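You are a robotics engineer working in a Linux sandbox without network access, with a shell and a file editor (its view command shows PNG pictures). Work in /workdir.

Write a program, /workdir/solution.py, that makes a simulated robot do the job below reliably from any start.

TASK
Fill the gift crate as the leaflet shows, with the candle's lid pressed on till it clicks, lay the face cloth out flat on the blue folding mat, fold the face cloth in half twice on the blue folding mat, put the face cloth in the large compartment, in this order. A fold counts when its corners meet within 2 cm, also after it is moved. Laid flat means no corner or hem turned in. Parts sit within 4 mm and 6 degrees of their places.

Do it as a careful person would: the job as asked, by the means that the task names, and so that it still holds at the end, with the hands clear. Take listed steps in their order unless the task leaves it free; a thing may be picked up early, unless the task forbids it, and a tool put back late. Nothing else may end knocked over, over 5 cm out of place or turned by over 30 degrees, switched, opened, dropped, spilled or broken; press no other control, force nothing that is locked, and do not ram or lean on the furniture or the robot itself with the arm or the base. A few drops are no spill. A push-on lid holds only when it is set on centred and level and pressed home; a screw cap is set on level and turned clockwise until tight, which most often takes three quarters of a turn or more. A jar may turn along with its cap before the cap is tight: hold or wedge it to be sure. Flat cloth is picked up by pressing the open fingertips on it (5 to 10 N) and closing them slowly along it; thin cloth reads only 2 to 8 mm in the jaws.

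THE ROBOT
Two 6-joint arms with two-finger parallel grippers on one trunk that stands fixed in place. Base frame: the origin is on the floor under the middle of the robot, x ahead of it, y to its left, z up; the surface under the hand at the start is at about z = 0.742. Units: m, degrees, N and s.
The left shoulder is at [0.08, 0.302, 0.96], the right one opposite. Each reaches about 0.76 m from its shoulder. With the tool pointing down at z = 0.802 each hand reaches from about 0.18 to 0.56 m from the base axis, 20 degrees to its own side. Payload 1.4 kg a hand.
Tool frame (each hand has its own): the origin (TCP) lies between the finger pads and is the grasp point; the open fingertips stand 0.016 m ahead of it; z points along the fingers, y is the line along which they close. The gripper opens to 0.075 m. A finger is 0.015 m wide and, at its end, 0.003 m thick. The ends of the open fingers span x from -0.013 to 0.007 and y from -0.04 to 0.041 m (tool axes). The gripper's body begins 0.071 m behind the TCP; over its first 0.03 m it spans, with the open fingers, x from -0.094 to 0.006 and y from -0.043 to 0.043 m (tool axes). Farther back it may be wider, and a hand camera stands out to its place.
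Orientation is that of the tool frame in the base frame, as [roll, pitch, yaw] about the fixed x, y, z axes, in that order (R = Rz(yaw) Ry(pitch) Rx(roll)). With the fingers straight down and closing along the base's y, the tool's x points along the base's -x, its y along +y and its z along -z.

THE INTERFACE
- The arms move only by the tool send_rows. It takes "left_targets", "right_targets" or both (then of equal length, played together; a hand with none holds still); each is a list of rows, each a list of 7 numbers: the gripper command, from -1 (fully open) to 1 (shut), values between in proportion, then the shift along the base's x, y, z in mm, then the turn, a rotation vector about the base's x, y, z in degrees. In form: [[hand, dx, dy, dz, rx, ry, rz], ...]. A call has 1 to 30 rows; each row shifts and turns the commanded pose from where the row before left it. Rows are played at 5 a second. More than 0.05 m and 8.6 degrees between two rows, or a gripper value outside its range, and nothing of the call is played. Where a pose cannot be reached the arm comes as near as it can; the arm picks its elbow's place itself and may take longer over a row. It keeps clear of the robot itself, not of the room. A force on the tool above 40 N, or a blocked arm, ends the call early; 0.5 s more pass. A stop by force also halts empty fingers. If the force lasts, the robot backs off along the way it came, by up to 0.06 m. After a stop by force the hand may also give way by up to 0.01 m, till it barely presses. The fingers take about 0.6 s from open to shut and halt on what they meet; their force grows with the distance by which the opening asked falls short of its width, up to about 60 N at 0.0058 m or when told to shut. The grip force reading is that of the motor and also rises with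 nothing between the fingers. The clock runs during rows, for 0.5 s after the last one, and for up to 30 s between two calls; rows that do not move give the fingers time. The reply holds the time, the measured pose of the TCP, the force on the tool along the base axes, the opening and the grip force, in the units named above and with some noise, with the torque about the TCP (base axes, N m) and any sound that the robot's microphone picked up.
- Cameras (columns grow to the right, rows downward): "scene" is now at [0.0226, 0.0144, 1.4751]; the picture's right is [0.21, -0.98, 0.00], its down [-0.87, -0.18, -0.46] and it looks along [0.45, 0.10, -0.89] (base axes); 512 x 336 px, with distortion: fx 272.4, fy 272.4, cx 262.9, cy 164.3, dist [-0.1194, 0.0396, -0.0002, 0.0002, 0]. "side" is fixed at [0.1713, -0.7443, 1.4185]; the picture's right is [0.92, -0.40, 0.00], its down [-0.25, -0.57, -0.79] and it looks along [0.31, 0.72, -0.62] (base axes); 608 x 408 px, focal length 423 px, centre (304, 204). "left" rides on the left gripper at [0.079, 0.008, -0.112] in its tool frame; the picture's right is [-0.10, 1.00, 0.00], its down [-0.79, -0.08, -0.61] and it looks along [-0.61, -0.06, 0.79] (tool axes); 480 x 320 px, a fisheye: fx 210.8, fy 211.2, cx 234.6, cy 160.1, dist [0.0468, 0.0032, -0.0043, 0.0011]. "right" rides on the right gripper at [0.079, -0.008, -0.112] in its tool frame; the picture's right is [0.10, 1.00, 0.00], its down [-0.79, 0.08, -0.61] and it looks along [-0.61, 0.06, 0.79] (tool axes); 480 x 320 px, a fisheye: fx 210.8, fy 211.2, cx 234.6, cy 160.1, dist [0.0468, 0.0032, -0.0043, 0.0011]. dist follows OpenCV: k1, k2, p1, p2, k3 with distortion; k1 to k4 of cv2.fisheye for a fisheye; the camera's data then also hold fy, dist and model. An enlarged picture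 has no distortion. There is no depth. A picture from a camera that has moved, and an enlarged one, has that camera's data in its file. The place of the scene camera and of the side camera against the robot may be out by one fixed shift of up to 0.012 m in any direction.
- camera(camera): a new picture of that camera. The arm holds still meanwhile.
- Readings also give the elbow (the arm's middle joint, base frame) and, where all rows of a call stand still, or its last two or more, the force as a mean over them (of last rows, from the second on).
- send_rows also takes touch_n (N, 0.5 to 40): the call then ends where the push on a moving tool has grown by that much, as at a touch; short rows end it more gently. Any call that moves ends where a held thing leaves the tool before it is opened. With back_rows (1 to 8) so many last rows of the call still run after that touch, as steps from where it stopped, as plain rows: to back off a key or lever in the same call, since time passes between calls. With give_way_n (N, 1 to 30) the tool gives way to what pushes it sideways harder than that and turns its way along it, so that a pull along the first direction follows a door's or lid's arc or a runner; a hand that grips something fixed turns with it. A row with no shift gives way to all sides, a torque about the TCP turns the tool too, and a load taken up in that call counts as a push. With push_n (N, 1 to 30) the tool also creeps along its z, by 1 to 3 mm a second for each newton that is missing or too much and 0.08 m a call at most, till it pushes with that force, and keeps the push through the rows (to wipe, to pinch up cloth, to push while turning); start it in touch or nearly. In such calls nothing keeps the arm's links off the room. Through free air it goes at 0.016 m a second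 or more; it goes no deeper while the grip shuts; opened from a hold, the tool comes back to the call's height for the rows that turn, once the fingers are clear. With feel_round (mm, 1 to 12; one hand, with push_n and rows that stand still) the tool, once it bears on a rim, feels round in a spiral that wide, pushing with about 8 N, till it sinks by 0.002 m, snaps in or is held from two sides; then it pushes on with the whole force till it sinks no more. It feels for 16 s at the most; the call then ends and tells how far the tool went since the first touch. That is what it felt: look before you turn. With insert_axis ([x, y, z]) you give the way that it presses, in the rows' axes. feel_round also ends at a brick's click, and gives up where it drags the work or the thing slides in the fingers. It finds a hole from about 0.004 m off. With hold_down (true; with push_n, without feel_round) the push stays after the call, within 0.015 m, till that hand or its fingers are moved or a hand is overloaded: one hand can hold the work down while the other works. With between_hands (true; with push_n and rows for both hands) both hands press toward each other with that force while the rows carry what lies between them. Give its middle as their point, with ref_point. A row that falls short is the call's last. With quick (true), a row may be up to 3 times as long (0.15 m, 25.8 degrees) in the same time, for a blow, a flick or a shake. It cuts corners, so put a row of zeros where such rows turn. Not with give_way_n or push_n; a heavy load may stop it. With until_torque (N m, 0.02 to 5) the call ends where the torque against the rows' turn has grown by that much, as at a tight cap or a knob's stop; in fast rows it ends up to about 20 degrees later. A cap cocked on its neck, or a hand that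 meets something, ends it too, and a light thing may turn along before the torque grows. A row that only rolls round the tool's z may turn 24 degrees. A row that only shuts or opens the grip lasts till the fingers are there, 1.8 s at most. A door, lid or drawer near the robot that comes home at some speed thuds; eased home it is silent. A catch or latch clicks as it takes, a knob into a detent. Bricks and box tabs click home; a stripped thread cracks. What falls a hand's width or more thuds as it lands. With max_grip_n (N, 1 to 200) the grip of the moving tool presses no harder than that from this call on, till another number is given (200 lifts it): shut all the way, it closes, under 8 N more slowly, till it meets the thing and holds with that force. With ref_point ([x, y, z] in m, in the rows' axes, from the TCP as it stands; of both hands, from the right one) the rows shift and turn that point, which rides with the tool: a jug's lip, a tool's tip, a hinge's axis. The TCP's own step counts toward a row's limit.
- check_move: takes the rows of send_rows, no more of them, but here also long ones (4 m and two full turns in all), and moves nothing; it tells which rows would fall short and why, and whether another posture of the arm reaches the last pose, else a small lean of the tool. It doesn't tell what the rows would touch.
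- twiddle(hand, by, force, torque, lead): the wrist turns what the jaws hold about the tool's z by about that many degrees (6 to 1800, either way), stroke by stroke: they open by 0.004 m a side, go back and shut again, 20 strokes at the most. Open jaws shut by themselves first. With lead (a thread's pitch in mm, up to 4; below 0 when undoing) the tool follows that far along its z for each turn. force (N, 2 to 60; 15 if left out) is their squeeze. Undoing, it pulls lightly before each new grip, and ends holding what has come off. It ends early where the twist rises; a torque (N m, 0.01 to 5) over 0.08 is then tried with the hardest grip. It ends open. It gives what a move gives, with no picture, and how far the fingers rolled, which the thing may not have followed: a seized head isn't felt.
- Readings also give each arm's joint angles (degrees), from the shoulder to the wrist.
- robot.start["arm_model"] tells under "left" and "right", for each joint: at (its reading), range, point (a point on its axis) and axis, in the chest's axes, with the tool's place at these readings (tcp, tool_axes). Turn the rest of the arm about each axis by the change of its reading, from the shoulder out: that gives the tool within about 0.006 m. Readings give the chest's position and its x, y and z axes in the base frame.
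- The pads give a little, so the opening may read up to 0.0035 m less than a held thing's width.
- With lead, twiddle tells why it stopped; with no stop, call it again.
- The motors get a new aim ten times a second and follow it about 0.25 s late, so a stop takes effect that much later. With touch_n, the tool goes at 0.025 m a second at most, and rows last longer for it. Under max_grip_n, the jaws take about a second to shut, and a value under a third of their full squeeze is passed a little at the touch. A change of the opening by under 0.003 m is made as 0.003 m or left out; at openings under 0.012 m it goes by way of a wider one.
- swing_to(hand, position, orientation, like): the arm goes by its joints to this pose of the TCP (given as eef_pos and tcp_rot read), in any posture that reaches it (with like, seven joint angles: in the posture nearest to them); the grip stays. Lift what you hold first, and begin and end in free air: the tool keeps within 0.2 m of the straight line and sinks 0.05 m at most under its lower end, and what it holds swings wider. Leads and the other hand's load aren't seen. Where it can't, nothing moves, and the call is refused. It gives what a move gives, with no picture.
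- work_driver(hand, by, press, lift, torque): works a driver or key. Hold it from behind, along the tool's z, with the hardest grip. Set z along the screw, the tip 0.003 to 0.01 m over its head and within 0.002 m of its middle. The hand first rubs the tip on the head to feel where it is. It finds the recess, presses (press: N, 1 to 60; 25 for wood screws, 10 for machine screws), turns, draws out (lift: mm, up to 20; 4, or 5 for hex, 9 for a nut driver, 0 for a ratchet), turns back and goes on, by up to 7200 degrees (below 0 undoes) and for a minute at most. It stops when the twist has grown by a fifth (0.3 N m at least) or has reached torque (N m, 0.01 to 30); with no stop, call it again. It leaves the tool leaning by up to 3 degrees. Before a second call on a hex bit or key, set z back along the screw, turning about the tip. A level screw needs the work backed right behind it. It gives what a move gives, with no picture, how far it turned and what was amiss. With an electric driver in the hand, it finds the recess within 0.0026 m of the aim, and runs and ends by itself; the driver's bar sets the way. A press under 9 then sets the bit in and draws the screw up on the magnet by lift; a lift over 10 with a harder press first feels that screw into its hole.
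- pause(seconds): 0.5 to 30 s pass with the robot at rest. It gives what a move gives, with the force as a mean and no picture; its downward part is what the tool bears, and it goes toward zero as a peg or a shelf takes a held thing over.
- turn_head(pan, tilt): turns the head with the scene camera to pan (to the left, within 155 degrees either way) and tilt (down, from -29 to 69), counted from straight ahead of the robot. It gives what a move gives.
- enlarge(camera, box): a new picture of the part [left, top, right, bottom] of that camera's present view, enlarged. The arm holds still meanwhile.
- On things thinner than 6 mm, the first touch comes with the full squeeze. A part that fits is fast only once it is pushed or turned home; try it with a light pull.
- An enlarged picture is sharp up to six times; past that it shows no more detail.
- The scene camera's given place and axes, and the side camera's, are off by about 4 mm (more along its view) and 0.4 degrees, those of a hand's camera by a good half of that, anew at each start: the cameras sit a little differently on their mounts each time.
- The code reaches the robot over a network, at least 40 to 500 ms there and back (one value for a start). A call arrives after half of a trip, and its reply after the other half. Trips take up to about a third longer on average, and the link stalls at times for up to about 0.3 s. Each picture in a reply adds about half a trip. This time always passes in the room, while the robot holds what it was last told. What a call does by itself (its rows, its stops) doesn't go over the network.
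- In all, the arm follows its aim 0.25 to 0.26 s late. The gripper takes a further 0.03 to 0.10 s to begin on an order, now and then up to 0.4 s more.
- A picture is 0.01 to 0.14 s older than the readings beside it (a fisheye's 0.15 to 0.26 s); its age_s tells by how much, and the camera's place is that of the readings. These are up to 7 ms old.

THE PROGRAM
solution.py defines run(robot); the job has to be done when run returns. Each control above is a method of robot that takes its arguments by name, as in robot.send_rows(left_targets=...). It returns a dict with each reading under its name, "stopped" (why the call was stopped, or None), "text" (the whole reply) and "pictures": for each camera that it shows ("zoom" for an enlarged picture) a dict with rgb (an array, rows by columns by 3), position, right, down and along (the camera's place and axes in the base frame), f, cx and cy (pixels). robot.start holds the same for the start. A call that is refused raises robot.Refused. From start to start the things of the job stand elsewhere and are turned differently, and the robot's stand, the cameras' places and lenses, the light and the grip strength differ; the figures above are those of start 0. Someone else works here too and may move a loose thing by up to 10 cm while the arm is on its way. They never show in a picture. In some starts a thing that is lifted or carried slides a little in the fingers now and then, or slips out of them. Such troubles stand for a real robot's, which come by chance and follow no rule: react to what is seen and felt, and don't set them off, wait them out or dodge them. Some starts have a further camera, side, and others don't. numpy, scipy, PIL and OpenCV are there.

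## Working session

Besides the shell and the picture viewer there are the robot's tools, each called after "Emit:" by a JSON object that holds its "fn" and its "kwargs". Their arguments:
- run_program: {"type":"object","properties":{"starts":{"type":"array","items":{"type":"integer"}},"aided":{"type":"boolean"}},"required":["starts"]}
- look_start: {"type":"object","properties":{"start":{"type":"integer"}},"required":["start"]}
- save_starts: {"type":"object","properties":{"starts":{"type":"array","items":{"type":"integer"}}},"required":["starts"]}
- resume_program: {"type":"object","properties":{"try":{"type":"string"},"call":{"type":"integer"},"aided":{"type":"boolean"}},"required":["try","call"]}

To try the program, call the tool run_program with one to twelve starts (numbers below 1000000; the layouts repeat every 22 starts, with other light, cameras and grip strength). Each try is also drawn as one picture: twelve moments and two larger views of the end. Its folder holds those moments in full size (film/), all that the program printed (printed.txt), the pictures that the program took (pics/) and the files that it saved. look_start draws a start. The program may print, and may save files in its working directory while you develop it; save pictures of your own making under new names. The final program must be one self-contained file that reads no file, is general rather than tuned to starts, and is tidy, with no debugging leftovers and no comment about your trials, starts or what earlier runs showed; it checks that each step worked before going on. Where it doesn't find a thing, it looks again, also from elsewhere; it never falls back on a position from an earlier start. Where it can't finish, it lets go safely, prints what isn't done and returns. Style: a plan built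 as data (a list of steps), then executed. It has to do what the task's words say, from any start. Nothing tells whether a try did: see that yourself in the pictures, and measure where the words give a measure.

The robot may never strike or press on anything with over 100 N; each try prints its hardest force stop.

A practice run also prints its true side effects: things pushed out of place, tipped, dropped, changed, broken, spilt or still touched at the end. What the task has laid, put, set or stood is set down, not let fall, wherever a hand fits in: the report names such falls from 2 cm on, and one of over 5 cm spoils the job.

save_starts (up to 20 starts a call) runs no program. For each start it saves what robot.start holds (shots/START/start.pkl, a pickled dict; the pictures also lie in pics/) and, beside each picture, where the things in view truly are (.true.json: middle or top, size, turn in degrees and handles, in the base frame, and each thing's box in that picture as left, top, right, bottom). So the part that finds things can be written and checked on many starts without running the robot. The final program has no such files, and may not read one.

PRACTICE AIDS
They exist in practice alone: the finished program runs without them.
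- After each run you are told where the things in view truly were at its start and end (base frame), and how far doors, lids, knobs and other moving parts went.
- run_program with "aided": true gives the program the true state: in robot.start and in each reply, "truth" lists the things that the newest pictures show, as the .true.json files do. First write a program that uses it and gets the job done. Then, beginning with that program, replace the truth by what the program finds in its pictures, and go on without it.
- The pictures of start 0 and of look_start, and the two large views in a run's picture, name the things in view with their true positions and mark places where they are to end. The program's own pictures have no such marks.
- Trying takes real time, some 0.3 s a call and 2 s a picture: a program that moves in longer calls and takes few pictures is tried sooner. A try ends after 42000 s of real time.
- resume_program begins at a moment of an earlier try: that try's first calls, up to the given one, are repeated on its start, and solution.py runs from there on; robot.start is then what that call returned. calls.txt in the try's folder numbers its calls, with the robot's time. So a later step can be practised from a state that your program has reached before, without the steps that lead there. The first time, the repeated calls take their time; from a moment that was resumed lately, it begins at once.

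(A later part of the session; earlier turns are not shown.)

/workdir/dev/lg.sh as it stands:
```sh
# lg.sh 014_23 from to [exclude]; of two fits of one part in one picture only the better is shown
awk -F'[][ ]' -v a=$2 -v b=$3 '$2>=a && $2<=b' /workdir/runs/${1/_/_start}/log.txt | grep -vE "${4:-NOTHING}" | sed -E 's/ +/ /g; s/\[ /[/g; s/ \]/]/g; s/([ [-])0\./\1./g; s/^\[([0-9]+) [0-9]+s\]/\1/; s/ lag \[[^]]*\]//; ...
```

```bash
cd /workdir && bash dev/lg.sh 040_526 44 86 | cut -c1-220; echo; bash dev/lg.sh 040_519 74 148 | cut -c1-200; ls runs/040_start526/pics | tr '\n' ' ' | cut -c1-1500
```

```text
44 divider q .81 [-1 2 -.3] .7° err [-.4 2.8 -.3] yaw -.3 lean .7/0
44 divider q .88 [-.2 1.4 .1] .6° err [.8 -.6 -2.3] yaw -.6 lean 1.1/0
44 HOME divider [1.8 1.2 -.3] {'centre': [.496, -.182, .772], 'yaw': 90.0, 'tilt': 0, 'foot_top_z': [.746, .798]}
44 PACK insert
44 LIES insert rel crate [187 39 13] yaw -93.0 tilt 0 [.74, .766]
44 CHECKPOINT 44
44 PICK insert right hd -3 tilt 20 -> hd -0 tilt 20 tip [46.4 -.2 16] w .011 final True
45 travel r [.608 -.18 .8] m 9.2 o .0242
46 insert q .92 [.8 .4 -.7] .5° err [.9 .7 -1.4] yaw .0 lean .4/0
47 r z .7696 off [-2.1 -.2 -.8] [ .4 -] F [-6 -1 1] o .0242
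47 SEIZE
48 grip {'right': (0.0, .0051, 49.5)}
48 SEAT
50 DROP insert right row 5 of 11 at [.528 -.221 .846]
50 PRINT insert: a hand was stopped on its way: the held thing left the tool
50 CHECKPOINT 50
50 FREE_HANDS
52 grip {'right': (0.012, .0121, .1)}
54 FIND crate
56 crate q .88 [.2 -.2 -.6] .0° err [.8 -.2 -.6] yaw -.2 lean .0/0
56 FIND insert
57 insert q .33 [9 5.8 .2] .1° err [-79 -33.7 5.6] yaw 2.9 lean .0/0
63 spot insert q .74 err [21.1 -10.5 -.2] yaw -1.1 lean 180.0/0
63 spot insert q .91 err [20.3 -26.2 -.6] yaw -1.1 lean 180.0/0
64 insert q .94 [3.7 -16.5 -5.6] 1.1° err [22.4 -26.4 -2.8] yaw -1.7 lean 179.1/0
64 insert q .61 [-6 -6.7 4.9] 4.8° err [-17.4 -9.3 44.6] yaw -2.3 lean 175.4/0
64 insert q .67 [-12.3 -9.6 13.3] 21.0° err [-11.5 -15.1 38.1] yaw 4.1 lean 141.9/0
64 insert q .56 [-4.8 -13.4 1.5] 20.7° err [-4 -18.9 26.3] yaw -.2 lean 168.2/0
64 insert q .59 [3.3 -13.1 -5.9] 16.0° err [4.1 -18.6 18.9] yaw -2.1 lean 177.6/0
64 insert q .65 [6.3 -14.5 -9.3] 17.9° err [7 -20 15.4] yaw -1.1 lean 178.3/0
64 insert q .94 [3.7 -16.5 -5.6] 1.0° err [22.4 -26.4 -2.8] yaw -1.7 lean 179.2/0
64 insert q .63 [ -20 -5.3] 10.7° err [-11.4 -22.6 34.5] yaw -2.2 lean 169.4/0
64 insert q .62 [.6 -18.3 .1] 3.9° err [1.4 -23.9 24.9] yaw -2.2 lean 158.6/0
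64 insert q .57 [-5.1 -13.4 3.8] 18.3° err [-4.3 -19 28.6] yaw -1.0 lean 177.1/0
64 insert q .66 [4.4 -18.9 -6.4] 11.5° err [5.2 -24.4 18.4] yaw -2.2 lean 173.2/0
64 insert q .62 [5.5 -15.2 -8.5] 23.5° err [6.3 -20.8 16.3] yaw 3.4 lean 174.7/0
64 insert q .44 [5.8 -2.2 -6.9] .2° err [24.5 -12.1 -4.1] yaw -1.1 lean .2/0
64 insert q .40 [-.3 -20 -4.7] 7.7° err [-11.7 -22.6 35.1] yaw -2.3 lean 7.6/0
64 insert q .36 [-1.1 -13.4 -2.6] 7.1° err [-.4 -18.9 22.1] yaw -3.9 lean 13.0/0
64 insert q .32 [12.3 4.4 -14.7] 14.9° err [13.1 -1.1 10.1] yaw 2.0 lean 3.6/0
64 insert q .42 [-3.9 -18.1 3.8] 9.3° err [-3.1 -23.6 28.5] yaw -1.9 lean 8.8/0
64 insert q .44 [3.7 -18.8 -6.7] 16.8° err [4.4 -24.4 18.1] yaw -2.1 lean 2.4/0
64 insert q .60 [3.7 -16.5 -5.6] 1.0° err [22.4 -26.5 -2.8] yaw -1.7 lean .8/0
64 insert q .37 [-.1 -15.5 -2.6] 3.7° err [-11.6 -18.1 37.2] yaw -.9 lean 3.7/0
64 insert q .36 [3.9 -13.5 -8.5] 5.0° err [4.7 -19 16.3] yaw -1.9 lean 13.3/0
64 insert q .37 [-3.3 -11.9 -] 19.1° err [-2.5 -17.5 24.7] yaw 1.6 lean 12.2/0
64 insert q .40 [4.6 -13.5 -7.4] 16.2° err [5.4 -19.1 17.4] yaw -2.5 lean 2.7/0
64 insert q .40 [4.5 -13.5 -7.2] 16.2° err [5.2 -19 17.6] yaw -2.7 lean 2.7/0
64 insert q .94 [3.3 -.9 -4.1] .0° err [22.3 -26.4 -2.7] yaw -1.7 lean 179.2/0
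64 insert q .94 [3.3 -.9 -4.1] .1° err [22.3 -26.4 -2.7] yaw -1.7 lean 179.2/0
64 insert q .63 [-4.6 -.5 4.9] 2.5° err [-3.8 -18.9 27.9] yaw 5.5 lean 141.2/0
64 insert q .95 [6 1.1 -7.4] 6.6° err [22 -26.3 -2.3] yaw -1.8 lean 179.1/0
64 insert q .94 [3.6 -3.3 -3.7] 1.9° err [22.3 -26.4 -2.7] yaw -1.7 lean 179.2/0
64 insert q .63 [-.6 3.8 2.5] 4.1° err [10.4 -25.1 9.3] yaw -2.2 lean 165.4/0
64 insert q .55 [-3.4 3.4 -.5] 17.3° err [9.3 -23.6 10.5] yaw .8 lean 142.0/0
64 insert q .92 [9 -3.7 -10.4] 7.4° err [21.4 -26.2 -1.5] yaw -1.4 lean 179.6/0
64 insert q .91 [1.8 -.5 -2.2] .8° err [20.7 -26 -.7] yaw -1.3 lean 179.7/0
64 insert q .91 [1.7 -.5 -2.1] .6° err [20.8 -26 -.8] yaw -1.3 lean 179.6/0
64 insert q .91 [1.8 -.5 -2.2] .6° err [20.8 -26 -.8] yaw -1.3 lean 179.6/0
64 insert q .91 [1.8 -.5 -2.2] .6° err [20.8 -26 -.8] yaw -1.3 lean 179.6/0
65 insert q .94 [4 -.9 -4.8] 1.3° err [21.9 -26.4 -2.5] yaw -1.8 lean 179.0/0
65 insert q .57 [-.8 -1 -.7] 3.7° err [-13 -18.3 38.6] yaw -.8 lean 176.3/0
65 insert q .62 [2 -3.4 -.6] 3.7° err [2 -24 23.7] yaw -2.0 lean 158.6/0
65 insert q .66 [5.7 1.3 -7.5] 19.5° err [5.7 -19.4 16.9] yaw -2.3 lean 177.8/0
65 insert q .57 [-1.9 .3 1.2] 16.6° err [-2 -20.4 25.6] yaw 2.9 lean 174.8/0
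65 insert q .66 [7.8 -4.1 -10.2] 16.8° err [7.7 -24.8 14.1] yaw -2.1 lean 178.1/0
65 insert q .94 [4 -.9 -4.8] 1.3° err [21.9 -26.4 -2.5] yaw -1.8 lean 179.0/0
65 insert q .55 [-.7 -.6 -.8] 3.8° err [-13 -18 38.5] yaw -.4 lean 176.3/0
65 insert q .62 [- -3.3 -3.2] 5.4° err [-.1 -23.9 21.2] yaw -2.2 lean 167.0/0
65 insert q .56 [-2.7 1.3 2.2] 17.8° err [-2.7 -19.4 26.6] yaw -.7 lean 177.4/0
65 insert q .65 [5.6 -3.9 -7.8] 16.4° err [5.6 -24.5 16.5] yaw -2.1 lean 177.9/0
65 insert q .61 [5 -2.5 -7] 13.0° err [5 -23.1 17.4] yaw -6.5 lean 173.4/0
65 insert q .60 [4.1 -.9 -4.9] 1.3° err [21.9 -26.4 -2.5] yaw -1.8 lean 1.0/0
65 insert q .38 [.8 -5.3 -4.9] 8.0° err [-11.4 -22.7 34.5] yaw -2.2 lean 7.9/0
65 insert q .42 [-.3 -3.2 -2.9] 5.4° err [-.4 -23.9 21.5] yaw -2.2 lean 13.0/0
65 insert q .42 [8.3 -.8 -10.6] 14.5° err [8.3 -21.5 13.8] yaw 2.6 lean 4.3/0
65 insert q .38 [-4 2.3 1.8] 30.8° err [-4 -18.4 26.2] yaw 3.6 lean 13.4/0
65 insert q .33 [.4 -3.7 -1.7] 12.3° err [.3 -24.4 22.7] yaw -11.2 lean 11.8/0
65 insert q .60 [4.1 -.9 -4.9] 1.3° err [21.9 -26.4 -2.5] yaw -1.8 lean 1.0/0
65 insert q .38 [-2.3 -.1 -1.1] 10.6° err [-14.5 -17.5 38.3] yaw -2.9 lean 10.5/0
65 insert q .41 [2.2 -3.4 -1] 3.8° err [2.2 -24.1 23.4] yaw -2.0 lean 21.4/0
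65 insert q .42 [5.5 1.4 -7.3] 19.6° err [5.5 -19.3 17.1] yaw -2.3 lean 2.3/0
65 insert q .43 [5.7 1.3 -7.5] 16.4° err [5.7 -19.4 16.8] yaw -2.4 lean 2.4/0
65 insert q .37 [.4 1.7 -3.4] 20.4° err [.4 -19 21] yaw -2.7 lean 13.1/0
65 insert q .94 [3.2 -.9 -4] .0° err [21.8 -26.4 -2.3] yaw -1.8 lean 179.0/0
65 insert q .94 [3.2 -.8 -3.9] .1° err [21.7 -26.3 -2.2] yaw -1.8 lean 179.0/0
65 insert q .94 [4.6 -3.9 -5] 1.9° err [21.5 -26.3 -2] yaw -1.8 lean 179.1/0
65 insert q .94 [4.6 1 -4.9] 1.6° err [21.6 -26.3 -2.1] yaw -1.8 lean 179.1/0
65 insert q .94 [4.9 1.3 -5] 1.8° err [21.6 -26.3 -2.1] yaw -1.8 lean 179.0/0
65 insert q .59 [-.9 1.7 -3.9] 16.4° err [11.8 -25.3 6.7] yaw -1.8 lean 142.2/0
65 insert q .64 [-2.8 2 4.1] 1.6° err [8 -24.9 11.9] yaw -2.2 lean 165.3/0
65 insert q .63 [4.2 -.7 -4.5] 4.0° err [14.3 -25.3 6.6] yaw -8.9 lean 170.6/0
65 insert q .91 [1.7 -.4 -2.1] .5° err [20.2 -25.9 -.4] yaw -1.5 lean 179.4/0
65 insert q .91 [1.6 -.4 -2] .5° err [20.2 -25.9 -.4] yaw -1.5 lean 179.5/0
65 insert q .91 [1.7 -.4 -2.1] .5° err [20.2 -25.9 -.4] yaw -1.5 lean 179.4/0
65 insert q .91 [1.7 -.4 -2.1] .6° err [20.2 -25.9 -.4] yaw -1.5 lean 179.4/0
65 LIES insert rel crate [191 39 13] yaw -93.0 tilt 0 [.74, .766]
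65 CHECKPOINT 65
65 SLIDE insert right [-74.1 .7 20] [.42 .05 -.91] [-24.3 17.6 ] to [.62 -.143 .766] 80
66 travel r [.629 -.234 .798] m 15.2 o .0
67 insert q .89 [.5 -.5 -2.2] .6° err [20.8 -26.4 -2.6] yaw -.9 lean 179.5/0
68 r z .7584 off [-4.3 -.5 15.6] [- .8 -] F [-7 -1 26] o .0
68 PRINT insert: the hand did not get to the insert
68 CHECKPOINT 68
68 FREE_HANDS
70 grip {'right': (0.012, .0117, .0)}
71 FIND crate
73 crate q .85 [.1 -.2 -.3] .0° err [.9 -.3 -.9] yaw -.2 lean .0/0
73 FIND insert
74 insert q .92 [5.7 -1 -.8] .2° err [3.5 -.4 -3.4] yaw -.7 lean 179.5/180
74 LIES insert rel crate [214 12 13] yaw -93.0 tilt 180 [.74, .766]
74 CHECKPOINT 74
74 SLIDE insert right [-74.1 .7 20] [.42 .05 -.91] [-30  ] to [.622 -.162 .763] 80
75 travel r [.636 -.236 .795] m 11.9 o .0
76 insert q .90 [-1.6 -.3 .6] .7° err [1.8 -.6 -2.8] yaw -.1 lean 179.7/180
77 r z .7580 off [-5.7 -.8 15.7] [.1 1.3 -.2] F [-11 -1 28] o .0
77 PRINT insert: the hand did not get to the insert
77 CHECKPOINT 77
77 FREE_HANDS
79 grip {'right': (0.012, .0113, .0)}
80 FIND crate
82 crate q .86 [ - -] .0° err [.9 -.4 -1] yaw -.2 lean .0/0
82 FIND insert
83 insert q .90 [5.5 -.5 -.3] .1° err [2.4 -.1 -3.1] yaw -.2 lean 179.7/180
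83 LIES insert rel crate [219 11 13] yaw -93.0 tilt 180 [.74, .766]
83 CHECKPOINT 83
83 SLIDE insert right [-74.1 .7 20] [.42 .05 -.91] [-52.9 -72.8 ] to [.606 -.237 .763] 78
84 travel r [.641 -.237 .795] m 9.2 o .0
85 insert q .90 [-.7 -.3 .7] .6° err [1.7 -.4 -2.4] yaw .4 lean 179.7/180
86 r z .7583 off [-3.2 -.1 16] [-.1 .9 -.1] F [-8 - 25] o .0
86 PRINT insert: the hand did not get to the insert
86 CHECKPOINT 86
86 FREE_HANDS

75 DROP insert right row 6 of 22 at [.591 -.294 .861]
75 PRINT insert: a hand was stopped on its way: the held thing left the tool
75 CHECKPOINT 75
75 FREE_HANDS
77 grip {'right': (0.012, .012, .1)}
79 FIND crate
81 crate q .86 [.3 -.5 -1] .1° err [.7 .2 -1] yaw .1 lean .0/0
81 FIND insert
82 insert q .14 [.1 -11.2 .4] .9° err [-84.1 -37.7 -24.6] yaw 72.3 lean .0/18
89 insert q .55 [-2.8 .5 -.8] 12.8° err [14.5 -22.4 -28] yaw 9.1 lean 169.7/18
89 insert q .61 [-.3 3 -1.1] 17.5° err [-16.6 -.9 8.7] yaw 6.2 lean 166.2/18
89 insert q .33 [.2 4.8 -2.6] 15.6° err [-2.4 -6.9 -7.8] yaw 11.6 lean 147.7/18
89 insert q .53 [-6.8 2.2 2.4] 26.0° err [-9.4 -9.3 -2.9] yaw 11.1 lean 170.1/18
89 insert q .52 [-4.6 .8 -.1] 11.9° err [-7.2 -10.8 -5.3] yaw 12.9 lean 171.3/18
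89 insert q .68 [.9 7 1.9] 15.7° err [-1.7 -4.6 -3.3] yaw 4.0 lean 164.9/18
89 insert q .61 [1.4 6.9 2.1] 15.8° err [18.7 -16.1 -25.1] yaw 6.7 lean 167.7/18
89 insert q .67 [3.3 4.1 -2.3] 20.2° err [-12.9 .2 7.5] yaw 4.0 lean 164.6/18
89 insert q .34 [-2.3 2 -3.6] 13.0° err [-4.9 -9.6 -8.8] yaw 13.7 lean 149.6/18
89 insert q .57 [-3.2 3.6 1.4] 28.8° err [-5.8 -8 -3.8] yaw 8.6 lean 168.6/18
89 insert q .52 [-5.3 1.3 .7] 16.5° err [-8 -10.3 -4.5] yaw 8.0 lean 168.2/18
89 insert q .58 [-2.1 3.5 .7] 14.4° err [-4.8 -8.1 -4.5] yaw 8.4 lean 168.5/18
89 insert q .41 [-2.8 3.9 2] 11.0° err [14.5 -19.1 -25.2] yaw 10.7 lean 9.3/18
89 insert q .40 [-3.1 1.8 -.5] 14.6° err [-19.3 -2.1 9.3] yaw 8.7 lean 12.1/18
89 insert q .26 [-9.8 -1.2 -2.3] 8.4° err [-12.4 -12.7 -7.5] yaw 16.2 lean 10.0/18
89 insert q .38 [-8 2 2.8] 24.4° err [-10.6 -9.5 -2.4] yaw 12.5 lean 9.1/18
89 insert q .37 [-3.9 .8 -.6] 11.0° err [-6.5 -10.8 -5.8] yaw 14.4 lean 8.0/18
89 insert q .42 [-3.4 4 1.9] 14.5° err [-6.1 -7.6 -3.4] yaw 8.6 lean 11.6/18
89 insert q .40 [-5.6 -3.1 -2.2] 7.9° err [11.7 -26 -29.4] yaw 13.4 lean 7.3/18
89 insert q .43 [1.8 4.3 -1.2] 19.7° err [-14.4 .4 8.6] yaw 4.5 lean 15.2/18
89 insert q .25 [-4.8 6 .5] 6.8° err [-7.4 -5.6 -4.7] yaw 16.9 lean 11.5/18
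89 insert q .28 [2.4 3 -2.5] 16.3° err [-.2 -8.7 -7.7] yaw 24.5 lean 9.5/18
89 insert q .39 [-2.9 .7 -1.3] 11.6° err [-5.5 -10.9 -6.5] yaw 13.5 lean 8.1/18
89 insert q .36 [-10 -2.6 .1] 16.0° err [-12.7 -14.2 -5.1] yaw 13.1 lean 8.6/18
89 insert q .68 [-.2 -.1 -.1] .7° err [-7.2 -1.8 2.4] yaw 3.6 lean 164.4/18
89 insert q .93 [10.1 1.8 -4.3] 5.6° err [.5 .2 -.4] yaw -.2 lean 161.5/18
89 insert q .68 [4.1 2 -.6] 3.9° err [-10.7 .2 6.2] yaw 3.3 lean 164.1/18
89 insert q .68 [-.2 -.1 -.9] 4.9° err [-8.9 -.9 4.2] yaw 3.5 lean 164.3/18
89 insert q .68 [3.9 2.5 -.5] 7.3° err [-12.9 1.2 8.3] yaw 3.3 lean 164.0/18
89 insert q .67 [4.4 2.7 -.6] 7.7° err [-13.5 1.5 8.9] yaw 3.2 lean 164.0/18
89 insert q .68 [5.6 4.8 -.4] 8.4° err [-12.7 1 8.1] yaw 3.3 lean 164.1/18
89 insert q .56 [.7 1.5 .5] 5.1° err [-21.8 -.3 12.3] yaw 7.6 lean 167.1/18
89 insert q .93 [.7 -.4 -.7] .0° err [.7 .1 -.6] yaw -.2 lean 161.5/18
89 insert q .68 [- - -] .1° err [-8 -1.4 3.2] yaw 3.6 lean 164.4/18
89 insert q .68 [ - ] .5° err [-7.6 -1.6 2.8] yaw 3.6 lean 164.4/18
89 insert q .68 [.1  -] .1° err [-8.2 -1.3 3.4] yaw 3.5 lean 164.4/18
89 LIES insert rel crate [187 27 43] yaw -163.0 tilt 18 [.74, .826]
89 CHECKPOINT 89
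89 STAND_UP
89 PICK insert right hd 15 tilt 42 -> hd -70 tilt -30 tip [-43.5 - 11] w .052 final False
90 travel r [.636 -.366 .856] m 22.9 o .072
91 insert q .86 [-.1 -.1 -1.2] .3° err [.5 .1 -1.7] yaw -.2 lean 161.5/18
92 r z .8061 off [-1.4 .3 -1.2] [-.1 .3 -.1] F [  1] o .072
92 SEIZE
93 grip {'right': (0.0, .0517, 35.5)}
94 travel r [.375 -.008 .911] m 22.5 o .0517
95 insert q .83 [-2.4 4.1 .5] 3.2° err [-1.6 4 -.6] yaw 3.8 lean 88.6/89
95 insert q .83 [-2.4 4.1 .5] 3.2° err [-1.6 4 -.6] yaw 3.8 lean 88.6/89
96 r z .9104 off [-.6 -.3 -2.6] [-.2 .5 -.1] F [2  -1] o .0517
97 travel r [.376 -.01 .91] m 21.4 o .0517
97 travel l [.405 .08 .867] m 5.9 o .075
98 l z .8497 off [-.2 -.1 -.4] [-.3 - .1] F [-  2] o .075
98 SEIZE
99 grip {'left': (0.0, .0509, 34.3)}
100 grip {'right': (0.075, .0747, .0)}
101 r z .9354 off [3.6 .6 3.2] [.4 -1.1 -.1] F [1 1 -] o .0747
102 travel l [.445 .04 .85] m 4.2 o .0509
102 SET_DOWN
103 travel l [.462 -.094 .791] m 21.4 o .0509
104 insert q .25 [1.1 .1 -2.7] 1.8° err [.1 -.3 2.7] yaw 2.3 lean .5/176
104 insert q .19 [5.1 -4.5 -.7] 7.3° err [4.1 -5 4.6] yaw -.2 lean 7.1/176
104 insert q .12 [-1.9 2.5 6.5] 6.7° err [2.2 -2.2 -8.8] yaw .9 lean 17.1/176
104 insert q .17 [-.5 .5 6.3] 6.1° err [1.1 -2.1 1.3] yaw -.6 lean 5.8/176
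104 insert q .38 [.3 -.3 -4.4] 3.8° err [-.7 -.7 1] yaw .1 lean 4.0/176
104 insert q .38 [2.9 -2.5 -14.7] 8.2° err [-.6 -.8 1] yaw .1 lean 4.0/176
104 insert q .66 [3.5 -3.1 7.9] 1.7° err [-2.6 .8 33.9] yaw .5 lean 22.6/176
104 insert q .10 [-.2 .9 .3] .5° err [4 -3.9 -23.9] yaw .8 lean 24.2/176
104 insert q .17 [-.2 .3 10.8] 5.6° err [1.4 -2.3 -3.1] yaw .6 lean 6.2/176
104 insert q .39 [.6 -.6 4.5] 3.9° err [-.4 -1 .9] yaw .1 lean 4.1/176
104 insert q .39 [3.3 -2.8 -5.8] 8.1° err [-.3 -1.1 .9] yaw .1 lean 4.1/176
104 insert q .22 [-.5 .5 7.4] 5.3° err [-6.6 4.4 24.5] yaw .3 lean 29.5/176
104 insert q .10 [-2.5 2.2 -1] 3.5° err [1.7 -2.5 -34.3] yaw .6 lean 20.3/176
104 insert q .13 [-1.1 2.4 6.2] 4.4° err [.5 -.2 -16.8] yaw 1.3 lean 7.5/176
104 insert q .39 [.9 -.8 13.4] 4.0° err [-.1 -1.3 .8] yaw .1 lean 4.2/176
104 insert q .39 [3.5 -3 3.1] 8.1° err [-.1 -1.3 .8] yaw .0 lean 4.2/176
104 insert q .20 [5.7 -4.6 -7.9] 13.4° err [-.4 -.7 .1] yaw 2.0 lean 10.9/176
105 l z .7628 off [4.3 -4 10.8] [-1.2 -1.6 -] F [-9 8 17] o .0509
105 LET_GO
106 grip {'left': (0.0669, .0669, .0)}
107 l z .8007 off [2.2 -1.9 2.3] [-.5 -.7 ] F [1 -2 -1] o .0669
107 FIND insert
109 insert q .49 [3.5 -2.2 -1.8] .9° err [-4.9 1.6 6.8] yaw -1.2 lean 2.0/180
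115 spot insert q .52 err [24.1 -20.4 -2.2] yaw -.7 lean 180.0/180
115 spot insert q .43 err [26.3 27.9 11] yaw 39.9 lean 90.0/180
115 spot insert q .69 err [1.7 -1.2 -2.1] yaw -.6 lean 180.0/180
116 insert q .52 [-.1 1.6 -3.7] 1.1° err [22.4 -18.4 -2.8] yaw -1.0 lean 178.9/180
116 insert q .50 [-1.3 -1.2 5.6] 13.8° err [-.4 -16.6 43.4] yaw .1 lean 166.2/180
116 insert q .41 [-1.5 -2.8 5] 10.5° err [8.1 -20 27.8] yaw -.5 lean 172.4/180
116 insert q .50 [-9 11.2 -6.6] 4.3° err [.7 -6 16.2] yaw -4.8 lean 163.7/180
116 insert q .48 [3.1 -5.9 12.7] 9.0° err [12.7 -23.2 35.6] yaw 2.0 lean 159.5/180
116 insert q .44 [3.7 2.5 2.6] 14.5° err [13.3 -14.7 25.5] yaw 3.7 lean 160.2/180
116 insert q .51 [.1 1.5 -3.6] 1.1° err [22.5 -18.5 -2.8] yaw -1.0 lean 179.0/180
< truncated lines 236-273 >
...36.1] yaw 40.1 lean 92.5/180
117 insert q .47 [-1.6 -3.3 -] 6.8° err [9.9 26.1 35.9] yaw 39.4 lean 92.6/180
117 insert q .35 [-9.7 24.8 -1.6] 16.4° err [1.9 54.2 34.4] yaw 39.8 lean 92.5/180
117 insert q .39 [-4.4 -3.4 -.4] 4.7° err [7.1 26.1 35.5] yaw 41.0 lean 92.6/180
117 insert q .38 [-14.2 -1.9 -2.9] 6.2° err [10.3 26.2 11] yaw 40.2 lean 90.1/180
117 insert q .35 [-16.1 -3.7 -2.2] 4.7° err [-13.5 26.7 48.7] yaw 40.1 lean 87.4/180
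117 insert q .35 [-11.7 -1.2 -1.8] 20.4° err [-.2 28.3 34.2] yaw 40.0 lean 87.6/180
117 insert q .38 [-1.6 -1.1 -] 6.8° err [9.9 28.3 35.9] yaw 39.5 lean 87.5/180
117 insert q .44 [-8.9 24.8 -1.5] 15.9° err [2.7 54.2 34.4] yaw 39.9 lean 87.5/180
117 insert q .35 [-17.8 -1.3 -4.8] 7.9° err [-6.4 28.1 31.2] yaw 40.4 lean 87.5/180
117 insert q .34 [-14.5 -2.8 .1] 7.8° err [10 25.4 14.1] yaw 40.1 lean 87.5/180
117 insert q .37 [-17.7 -1.4 .2] 2.5° err [-15.1 29 51.1] yaw 40.0 lean 87.5/180
117 insert q .35 [-11.4 -1.2 -2] 20.4° err [.1 28.3 34] yaw 40.0 lean 87.6/180
117 insert q .34 [-5.3 -1.1 -.7] 7.9° err [6.1 28.3 35.3] yaw 39.6 lean 87.5/180
117 insert q .45 [3.2 24.9 .1] 15.7° err [14.8 54.3 36.1] yaw 39.7 lean 87.5/180
117 insert q .31 [-11.1 -1.2 -1.3] 5.6° err [.3 28.3 34.6] yaw 41.1 lean 87.5/180
117 insert q .46 [-1.1 .1 -.3] .4° err [12.6 25.8 29.2] yaw 39.4 lean 92.6/180
117 insert q .48 [.1 2.3 -] .3° err [14.8 28.2 34.1] yaw 39.4 lean 92.5/180
117 insert q .43 [-2.6 -1.9 -.7] 1.9° err [26.3 25 12.1] yaw 40.0 lean 92.6/180
117 insert q .44 [-2.1 -.4 -.5] 1.5° err [25.2 53.4 14.6] yaw 40.0 lean 87.5/180
117 insert q .48 [-3.1 - -1.3] 7.8° err [21.6 27.3 12.7] yaw 39.6 lean 92.5/180
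117 insert q .42 [2.4 -2.5 .8] .3° err [15.2 51.3 17.8] yaw 39.8 lean 87.4/180
117 insert q .43 [-.2  -.1] .4° err [26.2 25 11.8] yaw 39.9 lean 92.6/180
117 insert q .50 [2.9 - .8] 4.7° err [10.4 28.5 40.9] yaw 41.2 lean 92.5/180
117 insert q .49 [.8 -.1 .1] .1° err [7.9 28.7 46.4] yaw 41.1 lean 92.5/180
117 insert q .47 [1.4 -2.5 .2] .7° err [15.1 25.6 26.3] yaw 39.5 lean 92.6/180
117 insert q .48 [  ] .0° err [15 28.2 33.8] yaw 39.4 lean 92.5/180
117 insert q .46 [ - ] .1° err [12.1 25.8 30.2] yaw 39.4 lean 92.6/180
118 insert q .86 [2.1 -.3 -3.5] .3° err [2.1 -1.2 -2.6] yaw -.7 lean 179.7/180
118 insert q .67 [-3.1 .2 5.6] 14.5° err [-23.4 3 43.5] yaw .9 lean 165.5/180
118 insert q .57 [1 -3.6 2.2] 11.6° err [-11.1 -2.3 25.1] yaw -1.2 lean 173.4/180
118 insert q .50 [1 -4.5 7] 13.5° err [-11.1 -3.2 29.9] yaw -4.6 lean 158.9/180
118 insert q .61 [-4.2 -.2 14.2] 7.9° err [-16.3 1.1 37.1] yaw 1.7 lean 159.9/180
118 insert q .58 [7.1 -1 4.4] 15.9° err [-4.9 .3 27.3] yaw 1.8 lean 162.6/180
118 insert q .86 [2.1 -.3 -3.6] .3° err [2.1 -1.2 -2.7] yaw -.7 lean 179.7/180
118 insert q .60 [-6.5 2.7 6.6] 13.3° err [-26.8 5.6 44.5] yaw -.3 lean 166.7/180
118 insert q .56 [-.4 -3.9 5.4] 10.8° err [-12.5 -2.6 28.3] yaw -1.2 lean 172.5/180
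118 insert q .48 [4.4 1.7 3.4] 14.4° err [-7.7 3 26.3] yaw -4.5 lean 159.5/180
118 insert q .63 [-6.3 1.3 14.9] 4.4° err [-18.4 2.6 37.8] yaw .6 lean 161.0/180
118 insert q .57 [7 -.6 3.5] 15.9° err [-5 .7 26.4] yaw 1.8 lean 162.6/180
118 insert q .56 [2.1 -.3 -3.6] .3° err [2.1 -1.2 -2.7] yaw -.7 lean .3/180
118 insert q .44 [-1 -1.5 5.2] 16.7° err [-21.3 1.3 43.1] yaw 1.8 lean 16.6/180
118 insert q .36 [1.7 -3.1 -.4] 11.9° err [-10.4 -1.8 22.5] yaw -.8 lean 6.1/180
118 insert q .32 [1.6 -4.6 5.8] 13.5° err [-10.5 -3.3 28.7] yaw -5.0 lean 22.5/180
118 insert q .42 [-5 -.2 15.6] 8.0° err [-17.1 1.1 38.5] yaw 1.7 lean 20.1/180
118 insert q .43 [-2 -4.4 15.2] 15.5° err [-14.1 -3.1 38] yaw 1.8 lean 16.0/180
118 insert q .56 [2.1 -.3 -3.6] .3° err [2.1 -1.2 -2.7] yaw -.7 lean .3/180
118 insert q .37 [-2.9 1.1 -3.2] 8.4° err [-23.2 3.9 34.7] yaw -.7 lean 8.4/180
118 insert q .37 [2.9 -3.2 -2.4] 12.5° err [-9.2 -1.9 20.5] yaw -.9 lean 5.5/180
118 insert q .34 [7 -3.5 -3.3] 5.2° err [-5.1 -2.3 19.6] yaw -5.8 lean 19.7/180
118 insert q .43 [-11.9 5.2 16.8] 4.2° err [-23.9 6.5 39.7] yaw .5 lean 19.0/180
118 insert q .35 [.4 4.4 5.4] 18.6° err [-11.6 5.7 28.3] yaw .6 lean 15.1/180
118 insert q .86 [.7 -.1 -1.3] .0° err [2.3 -1.2 -2.9] yaw -.7 lean 179.7/180
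118 insert q .86 [.7 -.1 -1.3] .0° err [2.2 -1.2 -2.9] yaw -.7 lean 179.7/180
118 insert q .52 [3.3 3.4 .8] 4.8° err [-3.4 3.4 13.8] yaw -.4 lean 165.8/180
118 insert q .31 [-.7 .2 -.4] 8.8° err [-5 .3 11.8] yaw -.4 lean 169.6/180
118 insert q .60 [-4.6 5 .1] 15.3° err [-9.9 4.2 17.6] yaw 6.9 lean 150.9/180
118 insert q .86 [6.3 -2.8 -5.6] 13.0° err [.8 -.9 -.2] yaw -.6 lean 179.6/180
118 insert q .57 [-1.7 .4 1.8] .2° err [-2.3 -.1 21.6] yaw 1.8 lean 162.5/180
118 insert q .57 [-1.2 -.1 2.5] .8° err [-2.5 -.2 22.2] yaw 1.6 lean 163.1/180
118 insert q .86 [.2 -.1 -.4] .2° err [1.7 -1.1 -1.9] yaw -.7 lean 179.8/180
118 insert q .86 [.2 - -.4] .3° err [1.7 -1.1 -1.9] yaw -.7 lean 179.8/180
118 insert q .86 [.2 -.1 -.4] .2° err [1.7 -1.1 -1.9] yaw -.7 lean 179.8/180
118 insert q .61 [.4 -1.3 -.2] 2.3° err [-21.4 4.9 39] yaw 5.9 lean 152.7/180
118 LIES insert rel crate [-56 309 15] yaw 140.0 tilt 180 [.742, .768]
118 CHECKPOINT 118
118 STAND_UP
118 PICK insert left hd -40 tilt 40 -> hd 50 tilt -50 tip [53.6 - 11] w .052 final False
119 travel l [.474 -.102 .797] m 30.1 o .0699
120 insert q .82 [-2.4 -2.4 2.1] .1° err [-.7 -3.5 .2] yaw -.7 lean 179.8/180
121 l z .7673 off [-1.4 1.2 -1.2] [-.1 .2 -.2] F [-2 2 1] o .0699
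121 SEIZE
122 grip {'left': (0.0, .0515, 34.9)}
123 travel l [.446 -.026 .854] m 22.2 o .0515
124 insert q .86 [1.5 .4 -.1] .3° err [.6 -1 -1.6] yaw -.3 lean 90.5/91
124 insert q .85 [1.7 .2 -.4] .3° err [.8 -1.2 -1.8] yaw -.3 lean 90.4/91
125 l z .8545 off [-1.1 1.1 -1.4] [.2 .1 .1] F [2  -3] o .0515
126 travel l [.445 -.026 .854] m 22.5 o .0515
126 travel r [.325 -.035 .913] m 4.8 o .0747
127 r z .9072 off [1.1 .8 .1] [-.2 .1 .2] F [-2 -1 2] o .0747
127 SEIZE
128 grip {'right': (0.0, .0517, 34.9)}
129 grip {'left': (0.075, .0745, .0)}
130 l z .8731 off [2.4 -.2 .8] [.1 -.3 .4] F [2  -2] o .0745
131 travel r [.369 .005 .907] m 10.9 o .0517
131 SET_DOWN
132 travel r [.393 -.025 .789] m 33.4 o .0517
133 insert q .41 [-1.8 .4 1.4] 1.5° err [-1 1.9 .1] yaw -.2 lean .8/1
133 insert q .42 [-2.9 1.6 1] .7° err [-2 3.1 -.2] yaw .0 lean .3/1
133 insert q .37 [5 -5.6 7.6] 4.3° err [2.1 .3 -14.1] yaw 2.6 lean 19.7/1
133 insert q .41 [.3 -2 11.5] 10.4° err [-.8 1.7 -] yaw -.2 lean 1.2/1
133 insert q .40 [-2.1 .8 1.3] 1.2° err [-1.3 2.3 ] yaw -.1 lean .5/1
133 insert q .43 [-5.5 4.8 -9.2] 11.2° err [-2.8 4 -.3] yaw .2 lean 1.2/1
133 insert q .34 [-3.9 2.8 -19.2] 22.4° err [.7 -.2 -.1] yaw .2 lean 2.0/1
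133 insert q .25 [2.6 -2.1 14.7] 8.9° err [-.3 3.8 -16] yaw 1.6 lean 14.7/1
133 insert q .28 [-.5 1.3 7.5] 2.5° err [-1.6 5 -12.9] yaw .9 lean 9.1/1
133 insert q .41 [-3.5 2.4 9.7] .8° err [-2.7 3.9 -.6] yaw .1 lean .9/1
133 insert q .30 [-.2 -1 -3.9] 3.9° err [2.5 -1.8 -4] yaw -.9 lean 8.9/1
133 insert q .36 [-4.8 3.9 -10.8] 21.4° err [-.3 .9 -.6] yaw .3 lean 3.0/1
133 insert q .28 [-.9 3.6 15.9] 8.7° err [-3.7 9.5 -23.8] yaw 1.7 lean 14.9/1
133 insert q .30 [1.7 .6 4.4] 3.4° err [.7 4.2 -25.1] yaw 1.9 lean 14.8/1
133 insert q .22 [4.1 -3.3 -.7] 1.0° err [4.9 -1.8 -19.9] yaw .2 lean .4/1
133 insert q .23 [.2 .1 -2.6] 7.6° err [2.8 -.7 -11.7] yaw -.4 lean 4.9/1
133 insert q .25 [-2.6 2.8 -10.9] 17.1° err [2 -.2 -9.7] yaw -.5 lean 7.3/1
134 r z .7664 off [-.7 .2 1.7] [.2 .8 .2] F [-1 -1 5] o .0517
134 LET_GO
135 grip {'right': (0.0677, .0677, .0)}
136 r z .7936 off [2 1.1 .4] [ -.1 .1] F [  -1] o .0677
136 FIND insert
138 insert q .63 [.1 -1.9 -.1] .3° err [.3 .5 .5] yaw .2 lean .8/0
144 spot insert q .49 err [30.3 -34 -2.1] yaw .1 lean 180.0/0
144 spot insert q .87 err [1.5  -1.8] yaw .1 lean .0/0
145 insert q .48 [2.7 -1.2 -3.1] 1.2° err [31.2 -34.8 -2.1] yaw -.3 lean 178.8/0
145 insert q .36 [-3.8 2.1 -.5] 7.8° err [3.7 -26.5 37.4] yaw .6 lean 172.2/0
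145 insert q .34 [-1.5 -1 1.6] 12.8° err [14.5 -31.6 24.6] yaw 1.2 lean 173.4/0
145 insert q .42 [5.3 1.2 4.8] 18.0° err [21.3 -29.5 27.7] yaw -4.2 lean 158.0/0
145 insert q .43 [1.6 .1 2.2] 3.8° err [17.7 -30.5 25.2] yaw .6 lean 158.5/0
145 insert q .38 [-2.2 9.2 -12.9] 21.2° err [13.9 -21.3 10] yaw -1.0 lean 176.5/0
145 insert q .48 [2.5 -.8 -3.3] .7° err [31 -34.4 -2.3] yaw -.2 lean 179.3/0
145 insert q .30 [1.6 .1 1.7] 1.8° err [9.1 -28.5 39.6] yaw -.3 lean 178.2/0
145 insert q .39 [-7.5 5.4 2.5] 14.2° err [8.5 -25.2 25.5] yaw 2.7 lean 170.5/0
145 insert q .39 [5.4 1.5 3.8] 18.5° err [21.5 -29.1 26.7] yaw -3.8 lean 158.9/0
145 insert q .47 [-2.5 10.9 3.6] .4° err [13.6 -19.7 26.6] yaw .0 lean 162.4/0
145 insert q .45 [-3.7 9.9 -7.9] 5.3° err [12.4 -20.7 15.1] yaw 5.0 lean 164.4/0
145 insert q .35 [1.6 -.8 -1.3] 7.3° err [30.2 -34.4 -.4] yaw -2.3 lean 6.9/0
145 insert q .33 [-6.7 9.1 3.1] 6.9° err [.9 -19.4 41.1] yaw 1.9 lean 6.7/0
145 insert q .36 [3.2 4.6 -15.8] 17.2° err [19.3 -26 7.2] yaw .3 lean 1.5/0
145 insert q .37 [-2.7 11 3.7] 20.3° err [13.4 -19.5 26.7] yaw -2.5 lean 19.3/0
145 insert q .41 [-.4 10.2 ] 13.7° err [15.7 -20.3 23] yaw 4.2 lean 22.1/0
145 insert q .41 [-11.9 17.3 -2.9] 8.2° err [4.3 -13.3 20] yaw 7.4 lean 22.6/0
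145 insert q .41 [2.7 -1 -3.5] .4° err [31.2 -34.5 -2.5] yaw .0 lean .4/0
145 insert q .38 [-4 -1.4 10.5] 17.1° err [3.5 -29.9 48.4] yaw 1.1 lean 17.1/0
145 insert q .30 [3.6 -3.9 1.4] 8.5° err [19.6 -34.5 24.3] yaw 1.4 lean 25.6/0
145 insert q .32 [5.2 -1 -7] 5.6° err [21.2 -31.7 15.9] yaw -5.7 lean 17.6/0
145 insert q .39 [.8 8.8 -.1] 11.7° err [16.9 -21.8 22.8] yaw 3.6 lean 21.3/0
145 insert q .31 [-3.7 -.2 4.9] 21.5° err [12.4 -30.7 27.8] yaw 1.4 lean 17.6/0
145 insert q .47 [-1.7 2.4 -.8] 5.8° err [28.6 -31.8 -1.8] yaw -2.0 lean 173.9/0
145 insert q .47 [1.1 -.3 -1.8] .1° err [31.1 -34.8 -1.8] yaw -.4 lean 178.8/0
145 insert q .46 [-3.3 1.4 2.4] 5.6° err [22.4 -20.8 7.7] yaw 1.7 lean 161.6/0
145 insert q .53 [-1.1 1.9 .1] 12.8° err [6.7 -17.8 23.5] yaw 9.5 lean 152.2/0
145 insert q .44 [-1.6 .2 4.2] 5.4° err [25.3 -32.5 13.3] yaw 2.7 lean 157.3/0
145 insert q .44 [-3.2 2.2 2.9] 10.1° err [19.5 -27.6 28.3] yaw -1.1 lean 162.1/0
145 insert q .42 [.2  -.2] .1° err [14.4 -20 25.3] yaw 4.3 lean 22.2/0
145 insert q .41 [.5 .9 -1.4] 1.7° err [-3 -10.8 32.7] yaw 8.0 lean 24.3/0
145 insert q .52 [.9 .1 -.2] 2.0° err [-2.5 -15.6 41.4] yaw 10.2 lean 150.3/0
145 insert q .47 [1.3 -1 -.8] 1.4° err [24.3 -31.4 7.4] yaw -2.5 lean 172.6/0
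145 insert q .47 [.4 -.2 -.4] .1° err [30.4 -34.7 -.3] yaw -.4 lean 178.7/0
145 insert q .49 [-.2 .5 .3] 4.1° err [18.8 -19.6 13.9] yaw 3.0 lean 160.0/0
146 insert q .91 [1.3 - -2] .3° err [1.2 .3 -.8] yaw .1 lean .3/0
146 insert q .67 [3.9 -1 -9.9] 7.3° err [-15.9 2.5 28.3] yaw 1.6 lean 7.1/0
146 insert q .72 [7.8 -1.4 -15.2] 16.3° err [-4 .8 8] yaw .5 lean 2.4/0
146 insert q .41 [-4.9 3.5 1] 15.5° err [-16.7 5.8 24.2] yaw -1.2 lean 6.4/0
146 insert q .71 [6.6 -1.2 -13.2] 20.2° err [-5.2 1 10] yaw .8 lean 2.8/0
146 insert q .89 [11.4 -1.7 -21.1] 17.4° err [-.4 .5 2.1] yaw .3 lean .6/0
146 insert q .62 [1.9 - -3.5] .4° err [1.8 .3 -2.3] yaw -.0 lean .4/0
146 insert q .39 [4.8 -4.7 -1.6] 12.4° err [-14.9 -1.2 36.6] yaw -.3 lean 12.4/0
146 insert q .44 [ -5.5 6.3] 13.0° err [-11.8 -3.3 29.5] yaw -1.9 lean 8.2/0
146 insert q .36 [-8.2 6 3] 19.5° err [-19.9 8.3 26.2] yaw .3 lean 5.9/0
146 insert q .40 [5.7 -4.5 2.2] 6.7° err [-6.1 -2.3 25.4] yaw 2.1 lean 22.2/0
146 insert q .38 [.9 -6.5 7.1] 22.0° err [-10.9 -4.2 30.3] yaw 1.1 lean 17.2/0
146 insert q .86 [2 - -3.6] .4° err [1.9 .3 -2.4] yaw -.0 lean 179.6/0
146 insert q .53 [-1.5 1.5 -3.7] 7.0° err [-21.2 5.1 34.5] yaw .4 lean 173.1/0
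146 insert q .59 [2.3 -3.2 -1.8] 13.5° err [-9.5 -.9 21.4] yaw -.4 lean 175.3/0
146 insert q .53 [.2 5.6 -8.6] 8.8° err [-11.5 7.9 14.6] yaw -2.9 lean 170.2/0
146 insert q .56 [5.7 .6 5.3] 3.3° err [-6.1 2.9 28.5] yaw -.9 lean 162.3/0
146 insert q .66 [9.4 -1.5 -17.6] 16.4° err [-2.4 .7 5.6] yaw .9 lean 178.2/0
146 insert q .86 [2 - -3.6] .4° err [1.9 .3 -2.4] yaw -.0 lean 179.6/0
146 insert q .54 [-1.5 1.6 -4] 6.9° err [-21.2 5.2 34.2] yaw .5 lean 173.1/0
146 insert q .86 [11.7 -1.6 -21.7] 18.2° err [-.1 .6 1.4] yaw .2 lean 179.5/0
146 insert q .53 [3.2 5.3 1.6] 23.9° err [-8.5 7.5 24.8] yaw -.5 lean 162.4/0
146 insert q .55 [.4 8.3 2.3] 4.0° err [-11.4 10.6 25.5] yaw 1.2 lean 162.0/0
146 insert q .55 [.2 6.7 -10.8] 6.5° err [-11.5 9 12.4] yaw 4.1 lean 167.1/0
146 insert q .91 [-.3  .6] .1° err [1.4 .2 -1.2] yaw .0 lean .3/0
146 insert q .91 [.1 - -.1] .6° err [1.3 .2 -1] yaw .1 lean .3/0
146 insert q .86 [.6 -.1 -1.2] .1° err [2 .3 -2.7] yaw -.0 lean 179.6/0
146 insert q .86 [.6 -.1 -1.2] .1° err [2 .3 -2.7] yaw -.0 lean 179.6/0
146 insert q .86 [.7 -.1 -1.5] .8° err [2 .3 -2.6] yaw -.0 lean 179.6/0
146 insert q .90 [1.5 .1 -1.8] 2.6° err [1 .3 -.5] yaw .1 lean .3/0
146 insert q .91 [1.8  -2.3] 3.0° err [.9 .3 -.3] yaw .1 lean .3/0
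146 insert q .91 [5.2 -.2 -6.6] 7.3° err [.3 .4 1] yaw .2 lean .5/0
146 insert q .91 [-.1  .2] .1° err [1.6 .2 -1.6] yaw .0 lean .4/0
146 insert q .91 [-.1  .2] .1° err [1.6 .2 -1.6] yaw .0 lean .4/0
146 insert q .91 [- - .1] .4° err [1.4 .2 -1.2] yaw .0 lean .3/0
146 insert q .91 [-.1  .2] .2° err [1.5 .2 -1.5] yaw .0 lean .3/0
146 LIES insert rel crate [-70 315 15] yaw 130.0 tilt 0 [.742, .768]
146 CHECKPOINT 146
146 PICK insert right hd -50 tilt 0 -> hd 120 tilt -0 tip [4 - 12] w .052 final False
147 travel r [.424 -.063 .797] m 31.3 o .0707
148 insert q .93 [-.1 1.8 1.2] .1° err [1.5 2 -.4] yaw .0 lean .3/0
000_left.json 000_left.png 000_right.json 000_right.png 000_scene.json 000_scene.png 000_side.json 000_side.png 003_scene.json 003_scene.png 004_zoom.json 004_zoom.png 006_left.json 006_left.png 007_right.json 007_right.png 010_left.json 010_left.png 011_right.json 011_right.png 014_left.json 014_left.png 015_right.json 015_right.png 017_left.json 017_left.png 018_right.json 018_right.png 021_left.json 021_left.png 022_right.json 022_right.png 024_zoom.json 024_zoom.png 025_zoom.json 025_zoom.png 027_zoom.json 027_zoom.png 030_right.json 030_right.png 035_right.json 035_right.png 036_zoom.json 036_zoom.png 038_right.json 038_right.png 039_zoom.json 039_zoom.png 042_right.json 042_right.png 043_zoom.json 043_zoom.png 045_right.json 045_right.png 046_zoom.json 046_zoom.png 051_zoom.json 051_zoom.png 052_zoom.json 052_zoom.png 056_right.json 056_right.png 068_zoom.json 068_zoom.png 069_zoom.json 069_zoom.png 070_zoom.json 070_zoom.png 072_zoom.json 072_zoom.png 073_zoom.json 073_zoom.png 074_zoom.json 074_zoom.png 075_zoom.json 075_zoom.png 076_zoom.json 076_zoom.png 077_zoom.json 077_zoom.png 079_zoom.json 079_zoom.png 082_right.json 082_right.png 089_zoom.json 089_zoom.png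 090_zoom.json 090_zoom.png 093_right.json 093_right.png 100_zoom.json 100_zoom.png 101_zoom.json 101_zoom.png 104_right.json 104_right.png 111_zoom.json 111_zoom.png 112_zoom.json 112_zoom.png 115_right.json 115_right.png 122_zoom.json 122_zoom.png 123_zoom.json 123_zoom.png 125_right.json 125_right.png 134_
```

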